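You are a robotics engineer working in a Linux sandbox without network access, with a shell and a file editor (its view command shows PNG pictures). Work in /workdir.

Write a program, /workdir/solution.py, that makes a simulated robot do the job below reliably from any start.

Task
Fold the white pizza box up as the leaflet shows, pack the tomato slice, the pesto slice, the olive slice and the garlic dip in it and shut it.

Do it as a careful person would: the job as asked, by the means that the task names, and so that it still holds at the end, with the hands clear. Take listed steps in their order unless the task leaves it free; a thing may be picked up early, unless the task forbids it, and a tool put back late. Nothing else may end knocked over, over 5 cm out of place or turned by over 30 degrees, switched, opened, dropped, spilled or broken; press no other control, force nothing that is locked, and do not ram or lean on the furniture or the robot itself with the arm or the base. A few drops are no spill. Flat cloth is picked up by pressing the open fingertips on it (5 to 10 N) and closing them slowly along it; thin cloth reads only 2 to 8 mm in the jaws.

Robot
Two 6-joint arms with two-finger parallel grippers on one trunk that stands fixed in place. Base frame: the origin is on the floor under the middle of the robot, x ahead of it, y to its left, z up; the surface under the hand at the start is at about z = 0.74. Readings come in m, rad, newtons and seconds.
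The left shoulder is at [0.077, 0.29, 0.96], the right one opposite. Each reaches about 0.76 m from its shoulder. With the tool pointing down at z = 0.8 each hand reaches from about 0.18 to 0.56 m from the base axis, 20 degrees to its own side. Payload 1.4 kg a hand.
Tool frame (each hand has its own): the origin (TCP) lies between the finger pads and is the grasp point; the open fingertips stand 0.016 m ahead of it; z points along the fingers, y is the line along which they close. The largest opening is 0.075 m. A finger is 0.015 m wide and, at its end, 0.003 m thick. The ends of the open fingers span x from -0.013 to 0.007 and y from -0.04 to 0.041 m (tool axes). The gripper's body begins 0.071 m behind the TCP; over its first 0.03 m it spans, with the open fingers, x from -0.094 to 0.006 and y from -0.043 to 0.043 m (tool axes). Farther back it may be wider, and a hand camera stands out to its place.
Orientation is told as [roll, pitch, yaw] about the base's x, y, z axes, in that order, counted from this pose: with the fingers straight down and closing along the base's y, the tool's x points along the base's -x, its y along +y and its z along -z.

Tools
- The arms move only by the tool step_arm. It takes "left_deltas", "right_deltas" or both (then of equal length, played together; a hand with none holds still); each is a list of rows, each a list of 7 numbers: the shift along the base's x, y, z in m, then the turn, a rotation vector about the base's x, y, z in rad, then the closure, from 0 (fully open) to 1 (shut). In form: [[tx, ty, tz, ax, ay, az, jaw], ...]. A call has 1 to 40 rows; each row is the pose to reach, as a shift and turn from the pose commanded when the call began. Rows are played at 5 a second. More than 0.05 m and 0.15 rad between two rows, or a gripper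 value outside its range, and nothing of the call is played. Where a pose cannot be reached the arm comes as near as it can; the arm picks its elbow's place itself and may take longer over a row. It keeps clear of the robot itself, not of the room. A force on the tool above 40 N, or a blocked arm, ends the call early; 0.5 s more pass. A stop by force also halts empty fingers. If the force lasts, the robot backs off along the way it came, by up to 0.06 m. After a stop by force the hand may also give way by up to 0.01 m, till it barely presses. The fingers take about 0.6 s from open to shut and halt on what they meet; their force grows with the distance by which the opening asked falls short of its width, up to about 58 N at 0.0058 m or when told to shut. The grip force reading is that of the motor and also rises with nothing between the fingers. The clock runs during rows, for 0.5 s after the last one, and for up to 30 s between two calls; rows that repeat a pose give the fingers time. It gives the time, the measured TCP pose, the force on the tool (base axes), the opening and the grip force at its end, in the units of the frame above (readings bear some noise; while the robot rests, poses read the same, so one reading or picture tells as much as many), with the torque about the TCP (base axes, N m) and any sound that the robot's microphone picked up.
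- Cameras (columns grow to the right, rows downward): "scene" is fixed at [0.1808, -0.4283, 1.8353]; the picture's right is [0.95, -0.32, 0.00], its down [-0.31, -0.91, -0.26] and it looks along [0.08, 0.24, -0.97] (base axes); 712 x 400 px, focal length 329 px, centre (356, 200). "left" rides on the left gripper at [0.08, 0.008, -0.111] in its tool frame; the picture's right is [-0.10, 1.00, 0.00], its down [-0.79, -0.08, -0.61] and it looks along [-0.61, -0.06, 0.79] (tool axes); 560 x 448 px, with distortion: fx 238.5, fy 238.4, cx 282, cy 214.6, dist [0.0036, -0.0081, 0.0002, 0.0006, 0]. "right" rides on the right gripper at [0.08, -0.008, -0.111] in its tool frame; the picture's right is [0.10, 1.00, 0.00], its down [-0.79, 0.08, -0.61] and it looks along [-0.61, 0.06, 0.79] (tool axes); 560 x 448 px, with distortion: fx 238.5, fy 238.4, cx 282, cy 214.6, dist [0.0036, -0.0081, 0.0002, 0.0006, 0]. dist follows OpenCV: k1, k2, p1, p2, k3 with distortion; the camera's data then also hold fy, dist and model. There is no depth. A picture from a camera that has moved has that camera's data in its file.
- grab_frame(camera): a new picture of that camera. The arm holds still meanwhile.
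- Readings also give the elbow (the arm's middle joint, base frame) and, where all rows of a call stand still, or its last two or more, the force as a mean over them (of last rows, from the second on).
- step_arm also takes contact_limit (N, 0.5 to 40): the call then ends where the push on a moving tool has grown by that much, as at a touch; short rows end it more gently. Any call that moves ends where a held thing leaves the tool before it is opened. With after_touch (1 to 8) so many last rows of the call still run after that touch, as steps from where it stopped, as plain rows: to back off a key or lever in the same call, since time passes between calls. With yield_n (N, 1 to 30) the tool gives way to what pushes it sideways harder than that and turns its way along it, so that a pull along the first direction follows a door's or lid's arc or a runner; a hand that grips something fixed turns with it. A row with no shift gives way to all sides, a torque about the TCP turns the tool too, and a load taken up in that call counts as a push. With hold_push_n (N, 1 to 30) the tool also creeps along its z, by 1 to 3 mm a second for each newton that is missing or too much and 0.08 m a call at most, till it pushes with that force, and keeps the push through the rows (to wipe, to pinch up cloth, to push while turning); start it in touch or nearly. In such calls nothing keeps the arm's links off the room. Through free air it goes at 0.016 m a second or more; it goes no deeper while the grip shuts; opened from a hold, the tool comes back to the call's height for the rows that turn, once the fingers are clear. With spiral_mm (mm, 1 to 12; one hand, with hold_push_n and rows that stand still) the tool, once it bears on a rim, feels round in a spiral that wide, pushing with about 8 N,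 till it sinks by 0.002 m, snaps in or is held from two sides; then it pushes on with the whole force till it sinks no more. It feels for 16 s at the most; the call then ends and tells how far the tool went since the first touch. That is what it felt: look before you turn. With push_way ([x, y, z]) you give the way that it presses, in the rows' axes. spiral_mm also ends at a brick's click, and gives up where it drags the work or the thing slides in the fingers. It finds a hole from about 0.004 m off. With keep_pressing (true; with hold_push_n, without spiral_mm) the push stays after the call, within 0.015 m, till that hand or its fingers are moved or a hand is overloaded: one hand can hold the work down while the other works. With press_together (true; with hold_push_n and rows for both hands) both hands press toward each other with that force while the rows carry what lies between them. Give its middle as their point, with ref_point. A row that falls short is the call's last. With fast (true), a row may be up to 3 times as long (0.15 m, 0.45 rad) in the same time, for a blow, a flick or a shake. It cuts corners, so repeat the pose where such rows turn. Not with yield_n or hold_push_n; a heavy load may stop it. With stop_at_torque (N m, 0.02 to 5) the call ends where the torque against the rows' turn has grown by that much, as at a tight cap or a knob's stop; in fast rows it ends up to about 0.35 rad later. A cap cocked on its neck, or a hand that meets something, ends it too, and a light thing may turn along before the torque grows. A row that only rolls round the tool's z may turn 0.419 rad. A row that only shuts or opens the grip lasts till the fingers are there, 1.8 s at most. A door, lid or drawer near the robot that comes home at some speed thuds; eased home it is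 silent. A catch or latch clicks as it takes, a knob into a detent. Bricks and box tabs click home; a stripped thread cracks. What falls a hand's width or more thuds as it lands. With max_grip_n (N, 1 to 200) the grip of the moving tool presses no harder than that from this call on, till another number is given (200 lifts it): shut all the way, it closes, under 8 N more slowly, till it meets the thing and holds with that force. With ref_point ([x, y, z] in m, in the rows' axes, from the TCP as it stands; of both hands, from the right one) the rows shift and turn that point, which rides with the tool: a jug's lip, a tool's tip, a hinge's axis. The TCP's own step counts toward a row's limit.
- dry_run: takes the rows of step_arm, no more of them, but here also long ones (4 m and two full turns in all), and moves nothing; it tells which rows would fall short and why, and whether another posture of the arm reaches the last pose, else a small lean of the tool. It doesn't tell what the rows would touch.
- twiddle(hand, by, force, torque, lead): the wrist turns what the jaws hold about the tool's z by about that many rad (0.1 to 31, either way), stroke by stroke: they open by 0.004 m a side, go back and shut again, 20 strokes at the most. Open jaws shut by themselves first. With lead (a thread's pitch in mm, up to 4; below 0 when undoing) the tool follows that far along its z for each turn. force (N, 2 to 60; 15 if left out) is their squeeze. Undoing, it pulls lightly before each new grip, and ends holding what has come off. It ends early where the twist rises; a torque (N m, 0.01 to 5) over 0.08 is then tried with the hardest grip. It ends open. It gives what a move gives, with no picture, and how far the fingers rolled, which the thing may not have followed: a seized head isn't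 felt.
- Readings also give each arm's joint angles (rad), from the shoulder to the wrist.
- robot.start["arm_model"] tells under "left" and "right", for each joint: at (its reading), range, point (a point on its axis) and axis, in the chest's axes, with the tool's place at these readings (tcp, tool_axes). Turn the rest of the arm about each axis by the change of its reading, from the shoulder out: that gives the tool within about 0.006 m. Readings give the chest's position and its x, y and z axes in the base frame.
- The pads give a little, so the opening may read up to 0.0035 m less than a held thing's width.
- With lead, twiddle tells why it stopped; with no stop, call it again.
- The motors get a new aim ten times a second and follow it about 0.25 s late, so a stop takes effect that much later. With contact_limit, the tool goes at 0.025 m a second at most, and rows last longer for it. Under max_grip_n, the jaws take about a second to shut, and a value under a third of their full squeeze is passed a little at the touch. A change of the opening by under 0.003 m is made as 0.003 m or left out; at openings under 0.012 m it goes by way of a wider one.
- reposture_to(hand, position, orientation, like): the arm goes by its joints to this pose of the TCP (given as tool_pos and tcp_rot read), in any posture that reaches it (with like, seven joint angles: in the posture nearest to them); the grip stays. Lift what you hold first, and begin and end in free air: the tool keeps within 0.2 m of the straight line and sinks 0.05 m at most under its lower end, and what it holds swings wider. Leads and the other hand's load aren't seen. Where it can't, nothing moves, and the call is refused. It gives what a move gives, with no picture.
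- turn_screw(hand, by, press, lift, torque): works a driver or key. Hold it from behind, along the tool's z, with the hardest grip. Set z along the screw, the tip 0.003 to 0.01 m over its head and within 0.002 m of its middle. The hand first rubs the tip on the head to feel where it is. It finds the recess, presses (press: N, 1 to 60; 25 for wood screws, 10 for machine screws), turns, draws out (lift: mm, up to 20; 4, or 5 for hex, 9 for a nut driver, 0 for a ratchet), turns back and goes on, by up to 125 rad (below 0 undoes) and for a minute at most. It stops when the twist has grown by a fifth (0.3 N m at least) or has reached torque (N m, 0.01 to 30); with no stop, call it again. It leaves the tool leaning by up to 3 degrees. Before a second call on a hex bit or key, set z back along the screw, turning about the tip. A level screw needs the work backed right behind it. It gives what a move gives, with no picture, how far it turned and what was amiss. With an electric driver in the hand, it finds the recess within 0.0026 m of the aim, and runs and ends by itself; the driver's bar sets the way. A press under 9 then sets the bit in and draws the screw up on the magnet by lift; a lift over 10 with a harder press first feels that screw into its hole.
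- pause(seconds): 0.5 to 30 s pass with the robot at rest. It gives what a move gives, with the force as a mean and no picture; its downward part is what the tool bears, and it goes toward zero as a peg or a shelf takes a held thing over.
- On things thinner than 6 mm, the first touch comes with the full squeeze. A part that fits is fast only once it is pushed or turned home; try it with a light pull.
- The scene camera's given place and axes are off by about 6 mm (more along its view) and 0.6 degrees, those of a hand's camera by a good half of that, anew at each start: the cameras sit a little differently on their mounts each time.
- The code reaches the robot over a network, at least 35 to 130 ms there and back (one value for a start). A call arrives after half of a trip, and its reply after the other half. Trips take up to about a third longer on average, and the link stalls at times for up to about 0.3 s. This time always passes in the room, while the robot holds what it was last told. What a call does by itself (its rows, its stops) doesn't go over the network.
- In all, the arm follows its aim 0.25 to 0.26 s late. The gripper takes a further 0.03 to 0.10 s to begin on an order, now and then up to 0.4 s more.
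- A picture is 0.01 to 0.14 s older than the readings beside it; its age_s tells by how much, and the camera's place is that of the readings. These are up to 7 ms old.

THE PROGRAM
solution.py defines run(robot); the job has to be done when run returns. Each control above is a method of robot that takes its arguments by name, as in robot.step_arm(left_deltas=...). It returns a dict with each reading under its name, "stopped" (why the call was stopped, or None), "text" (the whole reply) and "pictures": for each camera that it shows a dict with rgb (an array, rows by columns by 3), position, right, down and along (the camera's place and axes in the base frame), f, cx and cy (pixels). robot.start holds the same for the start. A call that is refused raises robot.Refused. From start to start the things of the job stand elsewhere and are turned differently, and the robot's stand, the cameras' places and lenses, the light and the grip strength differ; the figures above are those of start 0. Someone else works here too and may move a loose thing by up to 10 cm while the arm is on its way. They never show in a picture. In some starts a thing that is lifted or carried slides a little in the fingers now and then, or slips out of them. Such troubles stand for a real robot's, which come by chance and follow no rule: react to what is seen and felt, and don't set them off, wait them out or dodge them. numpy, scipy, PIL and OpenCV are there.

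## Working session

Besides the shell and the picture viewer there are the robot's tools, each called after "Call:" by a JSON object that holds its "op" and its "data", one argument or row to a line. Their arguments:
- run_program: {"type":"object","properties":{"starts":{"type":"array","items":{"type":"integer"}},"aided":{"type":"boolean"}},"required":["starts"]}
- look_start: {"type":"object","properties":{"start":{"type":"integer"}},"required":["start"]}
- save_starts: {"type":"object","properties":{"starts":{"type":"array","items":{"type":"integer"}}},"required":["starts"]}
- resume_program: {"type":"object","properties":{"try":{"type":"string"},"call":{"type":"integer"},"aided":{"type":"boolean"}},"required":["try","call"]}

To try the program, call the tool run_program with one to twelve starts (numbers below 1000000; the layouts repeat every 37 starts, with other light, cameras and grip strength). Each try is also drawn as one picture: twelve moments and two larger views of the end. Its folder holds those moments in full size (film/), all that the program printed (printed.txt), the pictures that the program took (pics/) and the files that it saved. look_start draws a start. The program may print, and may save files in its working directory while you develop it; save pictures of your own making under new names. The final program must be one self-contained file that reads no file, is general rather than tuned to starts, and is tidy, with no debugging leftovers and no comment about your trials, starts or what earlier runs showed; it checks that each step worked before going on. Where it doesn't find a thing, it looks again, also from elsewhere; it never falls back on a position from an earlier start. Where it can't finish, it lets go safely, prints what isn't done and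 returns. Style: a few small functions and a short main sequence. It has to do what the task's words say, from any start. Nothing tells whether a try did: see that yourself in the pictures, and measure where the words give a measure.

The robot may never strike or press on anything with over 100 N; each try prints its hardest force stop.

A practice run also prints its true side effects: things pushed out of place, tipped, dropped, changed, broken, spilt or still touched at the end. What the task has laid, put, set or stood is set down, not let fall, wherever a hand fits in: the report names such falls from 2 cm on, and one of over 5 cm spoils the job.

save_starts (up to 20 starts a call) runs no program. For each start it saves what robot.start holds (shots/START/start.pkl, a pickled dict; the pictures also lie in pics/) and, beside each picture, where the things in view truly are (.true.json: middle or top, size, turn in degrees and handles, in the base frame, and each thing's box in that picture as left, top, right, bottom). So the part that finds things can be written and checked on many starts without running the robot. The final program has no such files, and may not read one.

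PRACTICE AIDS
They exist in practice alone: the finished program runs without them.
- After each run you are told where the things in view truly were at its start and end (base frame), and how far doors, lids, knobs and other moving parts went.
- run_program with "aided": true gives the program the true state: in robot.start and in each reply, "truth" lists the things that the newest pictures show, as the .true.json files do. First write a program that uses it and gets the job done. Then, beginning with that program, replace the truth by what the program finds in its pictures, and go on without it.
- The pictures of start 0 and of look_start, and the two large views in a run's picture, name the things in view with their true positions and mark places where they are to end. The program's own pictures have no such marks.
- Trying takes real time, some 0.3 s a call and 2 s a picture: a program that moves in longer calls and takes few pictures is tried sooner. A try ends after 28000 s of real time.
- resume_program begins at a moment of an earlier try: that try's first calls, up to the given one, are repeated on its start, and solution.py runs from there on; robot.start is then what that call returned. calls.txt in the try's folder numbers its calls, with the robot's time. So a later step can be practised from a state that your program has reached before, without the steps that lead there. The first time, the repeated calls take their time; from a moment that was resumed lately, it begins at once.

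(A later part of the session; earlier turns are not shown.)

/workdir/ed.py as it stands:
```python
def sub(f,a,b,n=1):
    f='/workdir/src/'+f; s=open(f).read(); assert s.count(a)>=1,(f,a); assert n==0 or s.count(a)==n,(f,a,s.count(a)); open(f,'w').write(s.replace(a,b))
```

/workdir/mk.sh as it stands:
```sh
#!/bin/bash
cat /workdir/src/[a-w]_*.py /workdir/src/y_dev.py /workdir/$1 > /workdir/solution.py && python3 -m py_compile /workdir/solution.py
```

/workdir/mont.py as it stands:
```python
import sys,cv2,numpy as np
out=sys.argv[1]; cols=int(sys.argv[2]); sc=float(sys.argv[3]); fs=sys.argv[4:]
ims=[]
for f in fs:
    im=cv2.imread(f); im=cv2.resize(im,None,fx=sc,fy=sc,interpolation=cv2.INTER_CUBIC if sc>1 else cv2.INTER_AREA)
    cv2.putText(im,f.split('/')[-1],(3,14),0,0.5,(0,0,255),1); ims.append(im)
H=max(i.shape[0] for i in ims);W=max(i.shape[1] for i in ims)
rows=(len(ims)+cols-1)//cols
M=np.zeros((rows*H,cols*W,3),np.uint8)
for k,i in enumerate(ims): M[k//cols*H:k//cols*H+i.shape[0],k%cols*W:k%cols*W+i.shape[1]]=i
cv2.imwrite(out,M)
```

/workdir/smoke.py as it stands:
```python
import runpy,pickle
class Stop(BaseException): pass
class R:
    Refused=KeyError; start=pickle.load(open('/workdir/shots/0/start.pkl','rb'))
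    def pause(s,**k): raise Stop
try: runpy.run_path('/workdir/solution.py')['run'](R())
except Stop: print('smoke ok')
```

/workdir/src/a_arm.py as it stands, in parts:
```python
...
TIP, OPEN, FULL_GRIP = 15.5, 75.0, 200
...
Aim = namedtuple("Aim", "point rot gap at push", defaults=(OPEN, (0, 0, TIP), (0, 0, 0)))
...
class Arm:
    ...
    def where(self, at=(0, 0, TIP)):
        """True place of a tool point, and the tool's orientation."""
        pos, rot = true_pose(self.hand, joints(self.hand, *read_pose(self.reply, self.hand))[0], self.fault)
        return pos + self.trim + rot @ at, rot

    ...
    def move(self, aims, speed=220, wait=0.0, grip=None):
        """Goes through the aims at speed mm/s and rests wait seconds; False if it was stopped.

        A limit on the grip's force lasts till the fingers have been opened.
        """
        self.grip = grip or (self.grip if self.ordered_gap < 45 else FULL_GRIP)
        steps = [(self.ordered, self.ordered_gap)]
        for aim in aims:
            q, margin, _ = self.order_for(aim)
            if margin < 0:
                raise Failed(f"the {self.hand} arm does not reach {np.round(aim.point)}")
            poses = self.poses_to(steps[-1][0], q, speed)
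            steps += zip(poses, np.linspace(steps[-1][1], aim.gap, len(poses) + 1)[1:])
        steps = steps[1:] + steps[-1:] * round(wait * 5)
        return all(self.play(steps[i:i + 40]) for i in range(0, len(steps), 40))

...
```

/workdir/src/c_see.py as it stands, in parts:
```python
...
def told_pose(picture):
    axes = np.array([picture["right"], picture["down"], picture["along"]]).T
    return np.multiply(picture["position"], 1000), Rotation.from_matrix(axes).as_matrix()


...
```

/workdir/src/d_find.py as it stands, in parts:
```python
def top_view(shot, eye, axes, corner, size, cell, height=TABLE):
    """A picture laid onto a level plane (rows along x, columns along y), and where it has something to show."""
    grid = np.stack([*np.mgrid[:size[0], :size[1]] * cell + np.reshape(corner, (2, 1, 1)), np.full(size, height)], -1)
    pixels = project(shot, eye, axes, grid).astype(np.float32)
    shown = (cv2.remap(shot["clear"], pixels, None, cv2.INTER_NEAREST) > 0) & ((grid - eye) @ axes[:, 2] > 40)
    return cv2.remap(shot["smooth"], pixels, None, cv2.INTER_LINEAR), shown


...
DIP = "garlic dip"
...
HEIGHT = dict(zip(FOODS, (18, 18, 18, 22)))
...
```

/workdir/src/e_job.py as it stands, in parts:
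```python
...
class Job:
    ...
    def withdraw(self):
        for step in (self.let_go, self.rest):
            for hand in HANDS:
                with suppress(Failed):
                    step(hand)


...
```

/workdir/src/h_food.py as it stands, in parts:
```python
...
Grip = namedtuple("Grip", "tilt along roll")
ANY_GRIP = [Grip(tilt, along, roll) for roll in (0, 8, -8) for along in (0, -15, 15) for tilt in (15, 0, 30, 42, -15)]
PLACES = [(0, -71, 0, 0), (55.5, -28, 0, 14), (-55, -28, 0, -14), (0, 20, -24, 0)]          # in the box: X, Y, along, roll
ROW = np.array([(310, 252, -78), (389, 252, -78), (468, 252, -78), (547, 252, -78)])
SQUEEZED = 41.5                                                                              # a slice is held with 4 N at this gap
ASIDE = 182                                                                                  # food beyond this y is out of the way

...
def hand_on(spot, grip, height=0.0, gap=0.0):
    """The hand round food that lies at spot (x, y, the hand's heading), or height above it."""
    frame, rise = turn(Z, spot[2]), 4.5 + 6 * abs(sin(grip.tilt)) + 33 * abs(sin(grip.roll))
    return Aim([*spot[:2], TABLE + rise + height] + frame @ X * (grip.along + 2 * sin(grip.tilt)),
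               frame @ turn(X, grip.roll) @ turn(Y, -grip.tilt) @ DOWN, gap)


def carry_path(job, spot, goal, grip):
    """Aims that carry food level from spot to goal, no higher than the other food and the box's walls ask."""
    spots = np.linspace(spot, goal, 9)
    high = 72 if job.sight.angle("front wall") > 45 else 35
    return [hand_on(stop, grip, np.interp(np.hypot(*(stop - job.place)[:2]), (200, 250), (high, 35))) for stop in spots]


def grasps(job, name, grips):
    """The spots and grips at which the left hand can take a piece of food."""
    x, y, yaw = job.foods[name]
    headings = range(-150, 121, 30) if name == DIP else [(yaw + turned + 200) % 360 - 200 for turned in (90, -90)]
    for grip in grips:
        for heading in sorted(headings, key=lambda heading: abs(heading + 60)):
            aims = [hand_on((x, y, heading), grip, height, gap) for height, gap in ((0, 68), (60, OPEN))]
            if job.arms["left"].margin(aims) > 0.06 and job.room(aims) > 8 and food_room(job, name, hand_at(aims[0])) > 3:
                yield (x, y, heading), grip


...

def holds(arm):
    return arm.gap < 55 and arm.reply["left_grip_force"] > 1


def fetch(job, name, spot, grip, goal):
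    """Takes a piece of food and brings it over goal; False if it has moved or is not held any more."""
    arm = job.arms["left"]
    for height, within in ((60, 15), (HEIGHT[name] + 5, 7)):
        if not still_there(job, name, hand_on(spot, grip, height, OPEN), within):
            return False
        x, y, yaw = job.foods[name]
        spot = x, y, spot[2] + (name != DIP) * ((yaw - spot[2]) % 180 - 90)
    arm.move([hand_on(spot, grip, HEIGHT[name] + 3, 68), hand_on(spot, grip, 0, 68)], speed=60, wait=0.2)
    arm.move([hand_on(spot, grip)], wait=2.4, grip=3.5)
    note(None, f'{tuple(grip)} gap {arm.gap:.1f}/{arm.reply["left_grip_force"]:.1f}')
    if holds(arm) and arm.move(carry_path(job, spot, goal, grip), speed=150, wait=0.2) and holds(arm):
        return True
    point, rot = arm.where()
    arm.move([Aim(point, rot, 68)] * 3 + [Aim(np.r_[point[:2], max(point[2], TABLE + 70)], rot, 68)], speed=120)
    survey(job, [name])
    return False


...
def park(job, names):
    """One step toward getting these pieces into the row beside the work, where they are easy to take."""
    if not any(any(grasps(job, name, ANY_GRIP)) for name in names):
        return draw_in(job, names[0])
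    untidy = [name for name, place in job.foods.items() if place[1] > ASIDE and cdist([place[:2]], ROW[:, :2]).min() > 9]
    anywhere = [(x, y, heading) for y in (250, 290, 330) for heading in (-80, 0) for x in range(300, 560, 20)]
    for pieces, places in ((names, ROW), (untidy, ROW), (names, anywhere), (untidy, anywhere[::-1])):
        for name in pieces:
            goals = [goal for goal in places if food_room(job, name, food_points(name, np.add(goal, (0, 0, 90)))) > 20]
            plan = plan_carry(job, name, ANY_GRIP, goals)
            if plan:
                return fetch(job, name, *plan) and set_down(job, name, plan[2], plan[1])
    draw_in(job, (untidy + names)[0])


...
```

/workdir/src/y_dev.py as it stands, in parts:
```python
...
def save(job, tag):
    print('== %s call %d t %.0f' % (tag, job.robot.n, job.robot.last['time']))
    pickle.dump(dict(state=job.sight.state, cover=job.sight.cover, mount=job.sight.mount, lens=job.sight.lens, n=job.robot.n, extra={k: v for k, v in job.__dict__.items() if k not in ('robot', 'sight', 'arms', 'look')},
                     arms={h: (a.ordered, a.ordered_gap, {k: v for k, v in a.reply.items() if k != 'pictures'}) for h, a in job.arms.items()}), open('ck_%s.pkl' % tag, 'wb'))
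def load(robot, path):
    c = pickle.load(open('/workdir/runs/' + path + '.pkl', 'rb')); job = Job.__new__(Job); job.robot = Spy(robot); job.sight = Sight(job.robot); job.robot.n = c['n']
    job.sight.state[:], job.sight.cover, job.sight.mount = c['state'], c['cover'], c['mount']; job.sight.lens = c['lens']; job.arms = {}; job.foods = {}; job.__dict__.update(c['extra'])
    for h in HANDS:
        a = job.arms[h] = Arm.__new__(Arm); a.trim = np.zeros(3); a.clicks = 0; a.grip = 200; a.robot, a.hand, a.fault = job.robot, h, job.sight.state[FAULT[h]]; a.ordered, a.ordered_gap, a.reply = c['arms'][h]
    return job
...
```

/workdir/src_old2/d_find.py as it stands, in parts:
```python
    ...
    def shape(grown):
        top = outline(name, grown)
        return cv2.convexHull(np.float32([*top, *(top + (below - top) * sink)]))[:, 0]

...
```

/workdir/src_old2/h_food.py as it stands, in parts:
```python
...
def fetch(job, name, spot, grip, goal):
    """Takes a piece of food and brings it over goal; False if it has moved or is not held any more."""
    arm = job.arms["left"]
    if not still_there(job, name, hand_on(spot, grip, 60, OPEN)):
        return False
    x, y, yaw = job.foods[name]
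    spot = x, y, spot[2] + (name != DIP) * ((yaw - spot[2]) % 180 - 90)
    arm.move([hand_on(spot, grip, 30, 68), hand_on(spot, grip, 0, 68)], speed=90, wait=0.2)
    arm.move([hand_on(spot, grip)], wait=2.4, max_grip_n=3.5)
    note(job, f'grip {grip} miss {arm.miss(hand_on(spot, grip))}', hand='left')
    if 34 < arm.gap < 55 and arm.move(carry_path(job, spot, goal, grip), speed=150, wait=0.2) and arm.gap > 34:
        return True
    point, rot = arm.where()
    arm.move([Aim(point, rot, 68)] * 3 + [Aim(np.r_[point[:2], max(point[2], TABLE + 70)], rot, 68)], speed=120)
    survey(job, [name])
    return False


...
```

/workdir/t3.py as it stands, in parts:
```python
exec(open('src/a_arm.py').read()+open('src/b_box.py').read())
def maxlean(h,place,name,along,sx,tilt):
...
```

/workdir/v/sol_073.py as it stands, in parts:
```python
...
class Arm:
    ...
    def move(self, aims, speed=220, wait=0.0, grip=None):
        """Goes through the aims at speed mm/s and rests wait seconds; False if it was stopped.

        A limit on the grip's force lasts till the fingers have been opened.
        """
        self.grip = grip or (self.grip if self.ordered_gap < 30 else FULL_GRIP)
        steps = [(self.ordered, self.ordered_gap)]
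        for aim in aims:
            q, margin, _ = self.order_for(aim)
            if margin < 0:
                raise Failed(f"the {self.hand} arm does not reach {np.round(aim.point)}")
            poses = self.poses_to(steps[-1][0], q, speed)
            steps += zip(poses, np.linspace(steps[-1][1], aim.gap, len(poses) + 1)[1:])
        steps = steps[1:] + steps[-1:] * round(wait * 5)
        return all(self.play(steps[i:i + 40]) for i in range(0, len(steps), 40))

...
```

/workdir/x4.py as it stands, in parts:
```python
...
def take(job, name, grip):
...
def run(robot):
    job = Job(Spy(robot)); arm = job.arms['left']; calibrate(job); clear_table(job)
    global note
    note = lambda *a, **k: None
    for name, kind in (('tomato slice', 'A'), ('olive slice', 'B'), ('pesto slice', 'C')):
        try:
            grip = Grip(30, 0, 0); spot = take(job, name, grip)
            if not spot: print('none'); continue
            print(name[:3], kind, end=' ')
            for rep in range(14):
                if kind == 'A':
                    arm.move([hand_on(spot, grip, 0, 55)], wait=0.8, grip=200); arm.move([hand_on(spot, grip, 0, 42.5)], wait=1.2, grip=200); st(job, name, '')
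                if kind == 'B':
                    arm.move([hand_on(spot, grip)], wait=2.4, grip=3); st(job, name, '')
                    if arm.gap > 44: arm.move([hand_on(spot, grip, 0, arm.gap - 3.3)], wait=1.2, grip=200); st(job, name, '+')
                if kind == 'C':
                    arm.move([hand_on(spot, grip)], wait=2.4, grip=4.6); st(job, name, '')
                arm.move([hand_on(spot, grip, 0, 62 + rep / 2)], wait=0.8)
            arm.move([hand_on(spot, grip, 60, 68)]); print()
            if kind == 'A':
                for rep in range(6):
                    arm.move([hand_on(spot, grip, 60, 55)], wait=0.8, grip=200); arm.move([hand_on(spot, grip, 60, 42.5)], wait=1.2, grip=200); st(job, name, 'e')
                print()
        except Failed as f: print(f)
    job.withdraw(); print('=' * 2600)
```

```bash
cd /workdir && cat t18.py | cut -c1-220; ls shots | tr '\n' ' '; grep -h "^slid\| slid " runs/07[0-7]_*/printed.txt | grep -o "slid.*" | cut -c1-90
```

```text
import os
import t7,t15,sys,time,traceback
from t7 import *
from scipy.spatial.transform import Rotation
np.set_printoptions(precision=0,suppress=True,linewidth=170)
import importlib
src=''.join(open(f).read() for f in sorted(glob.glob('src/[a-w]_*.py')))
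import re
src=re.sub(r'(?m)^(\s*)note\(.*$',r'\1pass',src)
src=src.replace('12, 86)','12, 88)').replace(*os.environ.get('REP','a|a').split('|')); G={}; exec(src,G)
c=pickle.load(open('runs/063_start8/ck_packed.pkl','rb'))
rng=np.random.default_rng(int(sys.argv[2]) if len(sys.argv)>2 else 0)
stats={}
def put(k,v):
    d=stats.setdefault(cur[0],{})
    if v<d.get(k,1e9):
        d[k]=v; f=sys._getframe(1); L=f.f_locals; a=L['a']; job=a.job
        why[cur[0],k]='%s<%s:%d box %s tip %s q %s'%(f.f_back.f_code.co_name,f.f_back.f_back.f_code.co_name,f.f_back.f_lineno,job.place,turn(Z,-job.yaw)@(L['aim'].point-job.at(0,0)),np.degrees(L['q']))
why={}
cur=['']
def setpose(a,q,gap):
    pos,rot,_,_=links(a.hand,q); a.reply={a.hand+'_tool_pos':pos/1000,a.hand+'_tcp_rot':Rotation.from_matrix(rot@DOWN.T).as_euler('xyz'),a.hand+'_finger_gap':gap/1000}
def move(a,aims,speed=220,wait=0,**o):
    job=a.job; b=job.arms[other(a.hand)]; cb,rb=arm_balls(b.hand,joints(b.hand,*read_pose(b.reply,b.hand))[0],b.gap)
    for aim in aims:
        q,m,read=a.order_for(aim); m=min(m,a.margin([aim])); put('m'+a.hand[0],m*100)
        if m<0: raise G['Failed']('reach %s %s %.2f'%(a.hand,aim.point,m))
        poses=a.poses_to(a.ordered,q,220); a.ordered=poses[-1]; a.ordered_gap=aim.gap
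        for p in poses[:-1:2]:
            qq,mm=joints(a.hand,*p); put('path'+a.hand[0],mm*100); ca,ra=arm_balls(a.hand,qq,aim.gap); put('apart',(cdist(ca,cb)-ra[:,None]-rb).min())
            pts=p[0]+hand_points(aim.gap)@p[1].T; put('plate',np.maximum(pts[:,0]-180,815-pts[:,2]).min())
        ca,ra=arm_balls(a.hand,read,aim.gap); put('apart',(cdist(ca,cb)-ra[:,None]-rb).min())
        setpose(a,read,45 if aim.gap==0 and ('pack' in cur[0] or 'clear' in cur[0]) and a.hand=='left' else max(aim.gap,2))
    if o.get("grip")==10 and a.hand=='left': a.clicks=2
    return True
G['Arm'].move=move
def fit(s,name,p,slack=1.2):
    s.cover[3:18,3:18]=np.eye(15); return True
G['Job'].approach=lambda s,h,a:s.travel(h,a); G['Sight'].fit=fit; G['Job'].grab=lambda s,c:None
def spot_food(job,p,name,middle,reach,level=0): return 0.2,np.array(job.foods.get(name,job.true[name]),float)
G['spot_food']=spot_food
_sp=G['slide_path']
def slide_path(job,name,pull,rot,level=0): job.last=name,pull; return _sp(job,name,pull,rot,level)
G['slide_path']=slide_path
_di=G['draw_in']
def draw_in(job,name): _di(job,name); job.foods[name]=job.foods[name]+job.last[1]*.9
G['draw_in']=draw_in
def do(job,step,*d):
    cur[0]='bring'; G['bring_box'](job)
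    if step.__name__!='crease' or 'side' not in d[0]: job.sight.state[:3]=G['STATION']+rng.uniform(-1,1,3)*(8,8,3.4)
    cur[0]=step.__name__+''.join(str(x)[:8] for x in d[:1]); step(job,*d)
G['do']=do; G['save']=lambda *a:None; G['calibrate']=lambda job:cur.__setitem__(0,'clear')
if len(sys.argv)>3: G['STATION']=np.array(eval(sys.argv[3]),float)
for s,place,foods in t15.layouts():
    if s not in eval(sys.argv[1]): continue
    job=G['Job'].__new__(G['Job']); job.sight=G['Sight'](None); job.sight.mount,job.sight.lens=c['mount'],c['lens']; job.arms={}; job.foods={}; job.true=foods; job.sight.state[:3]=place
    for h in HANDS:
        a=job.arms[h]=G['Arm'].__new__(G['Arm']); a.hand,a.fault,a.trim,a.job,a.clicks=h,job.sight.state[FAULT[h]],np.zeros(3),job,0
        job.sight.state[FAULT[h]][:9]+=rng.normal(size=9)*np.r_[[.012]*3,[.025]*3,[.008]*3]
        q=a.order_for(Aim(REST[h],facing(0)))[0]; setpose(a,q,75); a.ordered=links(h,q)[:2]; a.ordered_gap=75
    J=G['Job']; G['Job']=lambda r:job; t0=time.time()
    try: G['run'](None)
    except Exception: print(traceback.format_exc()[-400:])
    G['Job']=J; print(s,cur[0],'%.0fs'%(time.time()-t0),end='; ')
print()
for k,d in stats.items():
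    for n,v in d.items():
        if v<dict(apart=34,plate=0).get(n,7): print(k,n,'%.0f'%v,why[k,n])
0 1 10 11 12 13 14 15 16 17 18 19 2 3 4 5 6 7 8 9 slid [50.5 48.5  0. ] [ 48.9  46.1 181. ] | g12/0 F2,-2,-1 box356,-254,-25 
slid [ 67.6 -18.1   0. ] [ 68.9 -17.9   0. ] | g12/0 F0,0,-1 box396,-92,2 
slid [-69.2  10.5   0. ] [-70.4  -3.6   1. ] | g12/0 F3,-1,-1 box434,-385,-5 
slid [50.7 48.3  0. ] [ 48.9  44.8 181. ] | g12/0 F-1,0,-2 box356,-254,-25 
slid [ 67.6 -18.1   0. ] [ 66.4 -17.9   0. ] | g12/0 F1,0,-2 box393,-96,4 
slid [-69.2  10.3   0. ] [-69.6  -3.2   1. ] | g13/0 F0,-1,-1 box434,-385,-5 
slid [-69.2  10.6   0. ] [-67.4  -3.5   1. ] | g12/0 F1,-1,0 box434,-385,-5 
slid [50.7 48.2  0. ] [ 50.3  45.6 180. ] | g12/0 F1,0,-1 box356,-254,-25 
slid [ 67.6 -18.2   0. ] [ 72.5 -20.2   0. ] | g12/0 F1,0,0 box387,-91,2 
slid [-69.2  10.2   0. ] [-69.5  -4.5  -2. ] | g12/0 F4,-1,-1 box434,-385,-5 
```

```bash
cd /workdir && P=runs/074_start19/pics; L=$(ls $P/*_left.png | tail -6); echo $L; python3 mont.py v/m.png 3 0.9 $L
```

```text
runs/074_start19/pics/577_left.png runs/074_start19/pics/583_left.png runs/074_start19/pics/585_left.png runs/074_start19/pics/590_left.png runs/074_start19/pics/596_left.png runs/074_start19/pics/599_left.png
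```

View /workdir/v/m.png

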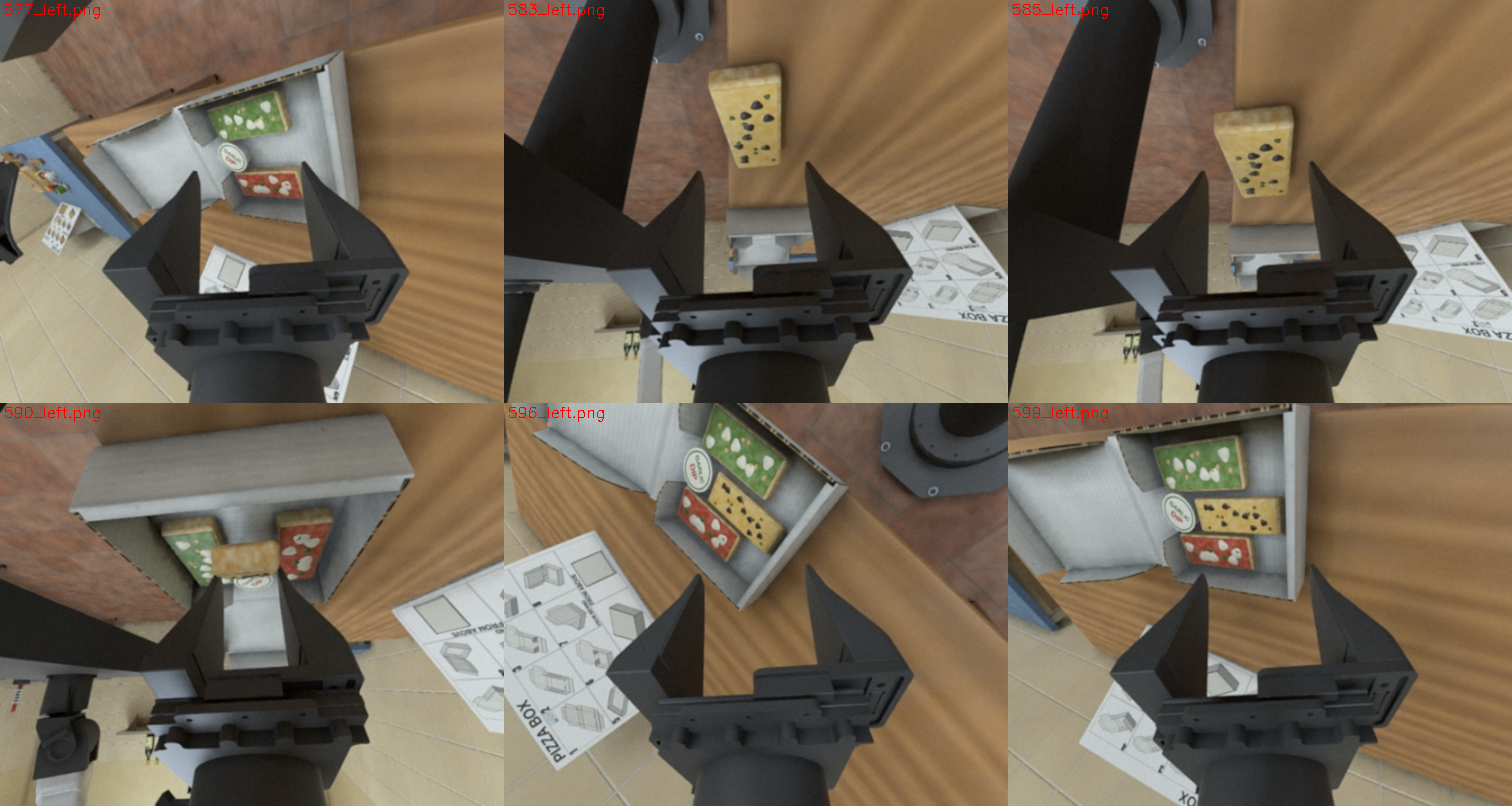

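```bash
cd /workdir; cat t15.py | head -30 | cut -c1-200; cat > t29.py <<'E'
from t7 import *
import pickle
ims=[]
for s in range(20):
    st=pickle.load(open('shots/%d/start.pkl'%s,'rb')); p=st['pictures']['scene']
    shot=dict(p,clear=np.ones(p['rgb'].shape[:2],np.uint8),smooth=p['rgb'].astype(np.float32))
    v,sh=top_view(shot,*told_pose(p),(50,-750),(160,270),5)
    v=np.uint8(v)[::-1,::-1,::-1].copy()
    for x in (200,300): v[159-(x-50)//5,::4]=(0,0,255)
    cv2.putText(v,str(s),(3,14),0,0.5,(255,0,0),2); ims.append(v)
cv2.imwrite('v/m.png',np.vstack([np.hstack(ims[i:i+5]) for i in range(0,20,5)]))
E
python3 t29.py
```

```text
from t7 import *
import json,time,sys
np.set_printoptions(precision=0,suppress=True,linewidth=170)
def note(*a,**k): pass
rng=np.random.default_rng(1)
def layouts():
  for s in range(20):
    T={}
    for f in glob.glob(f'shots/{s}/pics/*.true.json'):
        for t in json.load(open(f))['things']: T[t['name']]=t
    b=T['white pizza box']
    yield s,np.array([b['centre'][0]*1e3,b['centre'][1]*1e3,b['yaw']%360-180]),{n:np.array([T[n]['centre'][0]*1e3,T[n]['centre'][1]*1e3,T[n]['yaw']%180]) for n in FOODS}
def survey(job,names): pass
def fetch(job,name,spot,grip,goal): log.append('%s%s'%(name[:3],tuple(grip) if grip!=ANY_GRIP[0] else '')); return True
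def set_down(job,name,goal,grip,level=0): job.foods[name]=goal+(0,0,90); log[-1]+='>%d,%d'%tuple(goal[:2])
_sp=slide_path
def slide_path(job,name,pull,rot,level=0): job.last=name,pull; return _sp(job,name,pull,rot,level)
import t7
for k in ('note','survey','fetch','set_down','slide_path'): setattr(t7,k,globals()[k])
class FA(Arm):
    def move(s,aims,**k):
        log.append('SLIDE %s %s %.2f'%(s.job.last[0][:3],s.hand,s.margin(aims))); s.job.foods[s.job.last[0]]=s.job.foods[s.job.last[0]]+s.job.last[1]*.9
class R:
    def food(s,n): return 0
if __name__=='__main__':
 for s,place,foods in layouts():
  for rep in range(int(sys.argv[1])):
    t0=time.time(); job=fake(place); job.robot=R(); job.foods={n:p+rng.uniform((-25,-40,0),(40,40,180))*(rep>0) for n,p in foods.items()}; log=[]
    if min(food_room(job,n,food_points(n,p)) for n,p in job.foods.items())<12: continue
    for a in job.arms.values(): a.__class__=FA; a.job=job
```

View /workdir/v/m.png

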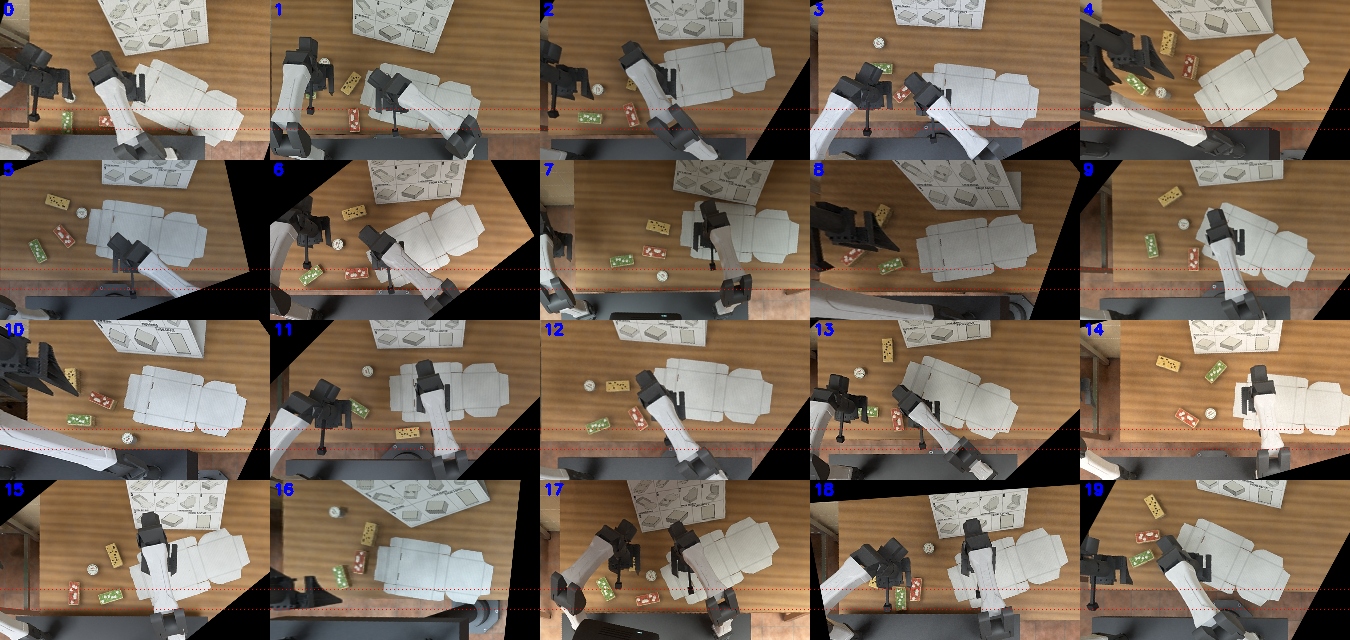

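```bash
cd /workdir && python3 - <<'E'
from ed import sub
sub('h_food.py', '''    arm.move([hand_on(spot, grip, HEIGHT[name] + 3, 68), hand_on(spot, grip, 0, 68)], speed=60, wait=0.2)
    arm.move([hand_on(spot, grip)], wait=2.4, grip=3.5)
''', '''    arm.move([hand_on(spot, grip, height, WIDE) for height in (HEIGHT[name] + 3, 0)], speed=60, wait=0.2)
    arm.move([hand_on(spot, grip)], wait=2.4, grip=7 if name == DIP else 4.6)
''')
sub('h_food.py', '''def holds(arm):
    return arm.gap < 55 and arm.reply["left_grip_force"] > 1


''', '')
sub('h_food.py', 'if holds(arm) and arm.move(carry_path(job, spot, goal, grip), speed=150, wait=0.2) and holds(arm):', 'if 34 < arm.gap < 55 and arm.move(carry_path(job, spot, goal, grip), speed=150, wait=0.2) and arm.gap > 34:')
sub('h_food.py', 'SQUEEZED = 41.5                                                                              # a slice is held with 4 N at this gap\n', 'WIDE = 66.3                                                                                  # of the fingers round a piece\n')
sub('h_food.py', '((0, 68), (60, OPEN))', '((0, WIDE), (60, OPEN))')
sub('h_food.py', '[(310, 252, -78), (389, 252, -78), (468, 252, -78), (547, 252, -78)]', '[(322, 252, -78), (400, 252, -78), (478, 252, -78), (556, 252, -78)]')
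sub('h_food.py', 'range(300, 560, 20)', 'range(320, 580, 20)')
sub('h_food.py', 'ANY_GRIP = [Grip(tilt, along, roll) for roll in (0, 8, -8) for along', 'ANY_GRIP = [Grip(tilt, along, 0) for along')
sub('a_arm.py', 'self.grip if self.ordered_gap < 45 else', 'self.grip if self.ordered_gap < 30 else')
s=open('/workdir/x4.py').read()
s=s.replace(", 68)",", WIDE)")
i=s.index("    for name, kind in"); j=s.index("    job.withdraw()")
s=s[:i]+'''    for along in (-24, -24, -44, -44, -44):
      for name, kind in (('tomato slice', 'L1'), ('olive slice', 'P'), ('pesto slice', 'same')):
        try:
            grip = Grip(30, along, 0); spot = take(job, name, grip)
            if not spot: print('none'); continue
            print(name[:3], kind, along, end=' ')
            arm.move([hand_on(spot, grip)], wait=2.4, grip=4.6); st(job, name, 'G')
            gap, limit = dict(L1=(0, 1), P=(arm.gap - 0.4, 200), same=(0, 4.6))[kind]
            arm.move([hand_on(spot, grip, 0, gap)], wait=1, grip=limit); st(job, name, 'H')
            ok = arm.move([hand_on(spot, grip, 72, gap)], speed=150, wait=0.8, grip=limit); st(job, name, 'up', True)
            ok = ok and arm.move([hand_on(spot, grip, 12, gap)], speed=90, grip=limit) and arm.move([hand_on(spot, grip, 0, gap)], speed=40, wait=0.2, grip=limit); st(job, name, 'down')
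            arm.move([hand_on(spot, grip, 0, 58)] * 4 * ok + [Aim(*arm.where(), 58)] * 3 * (not ok) + [hand_on(spot, grip, 60, 58)], speed=50); st(job, name, 'off', True); print()
        except Failed as f: print(f)
'''+s[j:]
open('/workdir/x4.py','w').write(s)
E
./mk.sh x4.py && python3 smoke.py
```

```text
smoke ok
```

Call:
{"op": "run_program", "data": {
  "starts": [14,18,19],
  "aided": true
}}

```text
start 14: the program ran to its end; ended at 621 s after 327 calls; force stops 0; side effects: order slice1 broken; order slice2 broken; picture: runs/078_start14/film.png
truly, at the start (base frame, m): white pizza box middle [0.434, -0.385, 0.741], turned 175.0 degrees; tomato slice middle [0.358, 0.06, 0.749], turned -32.0 degrees; white pizza box inside top [0.433, -0.386, 0.743], turned 175.0 degrees; pesto slice middle [0.589, -0.084, 0.749], turned -131.0 degrees; olive slice middle [0.629, 0.153, 0.749], turned -18.0 degrees; garlic dip middle [0.379, -0.059, 0.751], turned 125.0 degrees; white pizza box right front ear middle [0.328, -0.252, 0.741], turned to -0.0 degrees (shut 90.0, open 0.0); white pizza box front wall middle [0.445, -0.262, 0.741], turned to -0.0 degrees (shut 90.0, open 0.0); white pizza box right side middle [0.316, -0.374, 0.741], turned to 0.0 degrees (shut 90.0, open 0.0); white pizza box wall top middle [0.448, -0.232, 0.741], turned to -0.0 degrees (shut 90.0, open 0.0); white pizza box inner wall middle [0.451, -0.203, 0.741], turned to -0.0 degrees (shut 90.0, open 0.0); white pizza box left front ear middle [0.563, -0.274, 0.741], turned to -0.0 degrees (shut 90.0, open 0.0); white pizza box right back ear middle [0.304, -0.496, 0.741], turned to 0.0 degrees (shut 90.0, open 0.0); white pizza box left side middle [0.551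, -0.396, 0.741], turned to 0.0 degrees (shut 90.0, open 0.0); white pizza box back wall middle [0.422, -0.507, 0.741], turned to -0.0 degrees (shut 90.0, open 0.0); white pizza box left back ear middle [0.539, -0.518, 0.741], turned to 0.0 degrees (shut 90.0, open 0.0)
truly, at the end (base frame, m): white pizza box middle [0.434, -0.385, 0.741], turned 175.0 degrees; tomato slice middle [0.306, 0.241, 0.749], turned 6.0 degrees; white pizza box inside top [0.433, -0.386, 0.743], turned 175.0 degrees; pesto slice middle [0.474, 0.233, 0.749], turned -167.0 degrees; olive slice middle [0.554, 0.242, 0.749], turned 13.0 degrees; garlic dip middle [0.399, 0.249, 0.751], turned 107.0 degrees; white pizza box right side middle [0.316, -0.374, 0.741], turned to 0.0 degrees (shut 90.0, open 0.0); white pizza box right back ear middle [0.304, -0.496, 0.741], turned to 0.0 degrees (shut 90.0, open 0.0); white pizza box right front ear middle [0.328, -0.252, 0.741], turned to -0.0 degrees (shut 90.0, open 0.0); white pizza box back wall middle [0.422, -0.507, 0.741], turned to -0.0 degrees (shut 90.0, open 0.0); white pizza box front wall middle [0.445, -0.262, 0.741], turned to -0.0 degrees (shut 90.0, open 0.0); white pizza box right lid wing middle [0.303, -0.618, 0.741], turned to 0.0 degrees (shut 90.0, open 0.0); white pizza box wall top middle [0.448, -0.232, 0.741], turned to -0.0 degrees (shut 90.0, open 0.0); white pizza box lid middle [0.411, -0.625, 0.741], turned to 0.0 degrees (shut 90.0, open 0.0); white pizza box inner wall middle [0.451, -0.203, 0.741], turned to -0.0 degrees (shut 90.0, open 0.0); white pizza box left side middle [0.551, -0.396, 0.741], turned to 0.0 degrees (shut 90.0, open 0.0)
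truly, parts that move: white pizza box right front ear turns from 90 (shut) to 0 (open) degrees: -0 at the start, -0 to -0 on the way, -0 at the end; white pizza box front wall turns from 90 (shut) to 0 (open) degrees: -0 at the start, -0 to -0 on the way, -0 at the end; white pizza box right side turns from 90 (shut) to 0 (open) degrees: 0 at the start, 0 to 0 on the way, 0 at the end; white pizza box wall top turns from 90 (shut) to 0 (open) degrees: -0 at the start, -0 to -0 on the way, -0 at the end; white pizza box inner wall turns from 90 (shut) to 0 (open) degrees: -0 at the start, -0 to -0 on the way, -0 at the end; white pizza box left front ear turns from 90 (shut) to 0 (open) degrees: -0 at the start, -0 to -0 on the way, -0 at the end; white pizza box right back ear turns from 90 (shut) to 0 (open) degrees: 0 at the start, 0 to 0 on the way, 0 at the end; white pizza box left side turns from 90 (shut) to 0 (open) degrees: 0 at the start, 0 to 0 on the way, 0 at the end
===========================================================================================================================================================================================================================================================================================================================================================================================================================================================================================================================================================================================================================================================================================================================================================================================================================================================================================================================================================================================================================================================================================================================================================================================================================================================================================================================================================================================================================================================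========================================================================================================================================================================================================================================================================================================================================================================================================================================================================================================================================================================================================================================================================================================================================================================================================================================================================================================================================================================================================================================================================================================================================

start 18: the program ran to its end; ended at 492 s after 282 calls; force stops 0; side effects: order slice1 broken; picture: runs/078_start18/film.png
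truly, at the start (base frame, m): white pizza box middle [0.377, -0.317, 0.741], turned -161.0 degrees; tomato slice middle [0.291, 0.06, 0.749], turned -95.0 degrees; white pizza box inside top [0.377, -0.318, 0.743], turned -161.0 degrees; pesto slice middle [0.245, 0.135, 0.749], turned -89.0 degrees; olive slice middle [0.355, 0.252, 0.749], turned -110.0 degrees; garlic dip middle [0.491, -0.005, 0.751], turned -28.0 degrees; white pizza box front wall middle [0.337, -0.2, 0.741], turned to -0.0 degrees (shut 90.0, open 0.0); white pizza box wall top middle [0.328, -0.171, 0.741], turned to -0.0 degrees (shut 90.0, open 0.0); white pizza box right front ear middle [0.226, -0.238, 0.741], turned to -0.0 degrees (shut 90.0, open 0.0); white pizza box inner wall middle [0.319, -0.144, 0.741], turned to -0.0 degrees (shut 90.0, open 0.0); white pizza box right side middle [0.264, -0.354, 0.741], turned to 0.0 degrees (shut 90.0, open 0.0); white pizza box left front ear middle [0.449, -0.163, 0.741], turned to -0.0 degrees (shut 90.0, open 0.0); white pizza box left side middle [0.489, -0.279, 0.741], turned to 0.0 degrees (shut 90.0, open 0.0); white pizza box back wall middle [0.416, -0.434, 0.741], turned to -0.0 degrees (shut 90.0, open 0.0); white pizza box right back ear middle [0.304, -0.47, 0.741], turned to 0.0 degrees (shut 90.0, open 0.0); white pizza box left back ear middle [0.527, -0.395, 0.741], turned to 0.0 degrees (shut 90.0, open 0.0)
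truly, at the end (base frame, m): white pizza box middle [0.377, -0.317, 0.741], turned -161.0 degrees; tomato slice middle [0.586, 0.253, 0.749], turned -166.0 degrees; white pizza box inside top [0.377, -0.318, 0.743], turned -161.0 degrees; pesto slice middle [0.468, 0.24, 0.749], turned -166.0 degrees; olive slice middle [0.318, 0.248, 0.749], turned -166.0 degrees; garlic dip middle [0.394, 0.255, 0.751], turned -45.0 degrees; white pizza box right side middle [0.264, -0.354, 0.741], turned to 0.0 degrees (shut 90.0, open 0.0); white pizza box right back ear middle [0.304, -0.47, 0.741], turned to 0.0 degrees (shut 90.0, open 0.0); white pizza box back wall middle [0.416, -0.434, 0.741], turned to -0.0 degrees (shut 90.0, open 0.0); white pizza box right front ear middle [0.226, -0.238, 0.741], turned to -0.0 degrees (shut 90.0, open 0.0); white pizza box right lid wing middle [0.352, -0.583, 0.741], turned to 0.0 degrees (shut 90.0, open 0.0); white pizza box front wall middle [0.337, -0.2, 0.741], turned to -0.0 degrees (shut 90.0, open 0.0); white pizza box lid middle [0.453, -0.545, 0.741], turned to 0.0 degrees (shut 90.0, open 0.0); white pizza box wall top middle [0.328, -0.171, 0.741], turned to -0.0 degrees (shut 90.0, open 0.0); white pizza box left side middle [0.489, -0.279, 0.741], turned to 0.0 degrees (shut 90.0, open 0.0); white pizza box left back ear middle [0.527, -0.395, 0.741], turned to 0.0 degrees (shut 90.0, open 0.0)
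truly, parts that move: white pizza box front wall turns from 90 (shut) to 0 (open) degrees: -0 at the start, -0 to -0 on the way, -0 at the end; white pizza box wall top turns from 90 (shut) to 0 (open) degrees: -0 at the start, -0 to -0 on the way, -0 at the end; white pizza box right front ear turns from 90 (shut) to 0 (open) degrees: -0 at the start, -0 to -0 on the way, -0 at the end; white pizza box inner wall turns from 90 (shut) to 0 (open) degrees: -0 at the start, -0 to -0 on the way, -0 at the end; white pizza box right side turns from 90 (shut) to 0 (open) degrees: 0 at the start, 0 to 0 on the way, 0 at the end; white pizza box left front ear turns from 90 (shut) to 0 (open) degrees: -0 at the start, -0 to -0 on the way, -0 at the end; white pizza box left side turns from 90 (shut) to 0 (open) degrees: 0 at the start, 0 to 0 on the way, 0 at the end; white pizza box back wall turns from 90 (shut) to 0 (open) degrees: -0 at the start, -0 to -0 on the way, -0 at the end
============================================================================================================================================================================================================================================================================================================================================================================================================================================================================================================================================================================================================================================================================================================================================================================================================================================================================================================================================================================================================================================================================================================================================================================================================================================================================================================================================================================================================================================================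=======================================================================================================================================================================================================================================================================================================================================================================================================================================================================================================================================================================================================================================================================================================================================================================================================================================================================================================================================================================================================================================================================================================================================

start 19: the program ran to its end; ended at 450 s after 257 calls; force stops 0; side effects: none; picture: runs/078_start19/film.png
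truly, at the start (base frame, m): white pizza box middle [0.459, -0.08, 0.741], turned 156.0 degrees; tomato slice middle [0.55, 0.249, 0.749], turned 10.0 degrees; white pizza box inside top [0.458, -0.081, 0.743], turned 156.0 degrees; pesto slice middle [0.442, 0.277, 0.749], turned 25.0 degrees; olive slice middle [0.696, 0.218, 0.749], turned -58.0 degrees; garlic dip middle [0.402, 0.161, 0.751], turned 90.0 degrees; white pizza box right side middle [0.351, -0.031, 0.741], turned to 0.0 degrees (shut 90.0, open 0.0); white pizza box right back ear middle [0.301, -0.143, 0.741], turned to 0.0 degrees (shut 90.0, open 0.0); white pizza box back wall middle [0.409, -0.192, 0.741], turned to -0.0 degrees (shut 90.0, open 0.0); white pizza box right front ear middle [0.402, 0.081, 0.741], turned to -0.0 degrees (shut 90.0, open 0.0); white pizza box right lid wing middle [0.26, -0.259, 0.741], turned to 0.0 degrees (shut 90.0, open 0.0); white pizza box front wall middle [0.51, 0.033, 0.741], turned to -0.0 degrees (shut 90.0, open 0.0); white pizza box lid middle [0.36, -0.3, 0.741], turned to 0.0 degrees (shut 90.0, open 0.0); white pizza box wall top middle [0.522, 0.06, 0.741], turned to -0.0 degrees (shut 90.0, open 0.0); white pizza box left side middle [0.567, -0.128, 0.741], turned to 0.0 degrees (shut 90.0, open 0.0); white pizza box left back ear middle [0.517, -0.24, 0.741], turned to 0.0 degrees (shut 90.0, open 0.0)
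truly, at the end (base frame, m): white pizza box middle [0.447, -0.089, 0.742], turned 157.0 degrees; tomato slice middle [0.609, 0.169, 0.749], turned 7.0 degrees; white pizza box inside top [0.446, -0.091, 0.743], turned 157.0 degrees; pesto slice middle [0.401, 0.247, 0.749], turned 13.0 degrees; olive slice middle [0.464, 0.328, 0.749], turned -170.0 degrees; garlic dip middle [0.322, 0.251, 0.751], turned 72.0 degrees; white pizza box lid flap middle [0.309, -0.416, 0.741], turned to 0.0 degrees (shut 90.0, open 0.0); white pizza box lid middle [0.353, -0.312, 0.741], turned to 0.0 degrees (shut 90.0, open 0.0); white pizza box right lid wing middle [0.252, -0.273, 0.741], turned to -0.0 degrees (shut 90.0, open 0.0); white pizza box left lid wing middle [0.451, -0.357, 0.741], turned to 0.0 degrees (shut 90.0, open 0.0); white pizza box back wall middle [0.399, -0.203, 0.742], turned to -0.0 degrees (shut 90.0, open 0.0); white pizza box right back ear middle [0.29, -0.157, 0.742], turned to 0.0 degrees (shut 90.0, open 0.0); white pizza box left back ear middle [0.508, -0.248, 0.742], turned to 0.0 degrees (shut 90.0, open 0.0); white pizza box right front ear middle [0.385, 0.069, 0.742], turned to 0.0 degrees (shut 90.0, open 0.0); white pizza box inner wall middle [0.518, 0.079, 0.742], turned to 0.0 degrees (shut 90.0, open 0.0); white pizza box wall top middle [0.506, 0.052, 0.742], turned to -0.0 degrees (shut 90.0, open 0.0)
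truly, parts that move: white pizza box right side turns from 90 (shut) to 0 (open) degrees: 0 at the start, 0 to 0 on the way, -0 at the end; white pizza box right back ear turns from 90 (shut) to 0 (open) degrees: 0 at the start, 0 to 0 on the way, 0 at the end; white pizza box back wall turns from 90 (shut) to 0 (open) degrees: -0 at the start, -0 to -0 on the way, -0 at the end; white pizza box right front ear turns from 90 (shut) to 0 (open) degrees: -0 at the start, -0 to -0 on the way, 0 at the end; white pizza box right lid wing turns from 90 (shut) to 0 (open) degrees: 0 at the start, 0 to 0 on the way, -0 at the end; white pizza box front wall turns from 90 (shut) to 0 (open) degrees: -0 at the start, -0 to -0 on the way, 0 at the end; white pizza box lid turns from 90 (shut) to 0 (open) degrees: 0 at the start, 0 to 0 on the way, 0 at the end; white pizza box wall top turns from 90 (shut) to 0 (open) degrees: -0 at the start, -0 to -0 on the way, -0 at the end
======================================================================================================================================================================================================================================================================================================================================================================================================================================================================================================================================================================================================================================================================================================================================================================================================================================================================================================================================================================================================================================================================================================================================================================================================================================================================================================================================================================================================================================================================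=============================================================================================================================================================================================================================================================================================================================================================================================================================================================================================================================================================================================================================================================================================================================================================================================================================================================================================================================================================================================================================================================================================================================
```

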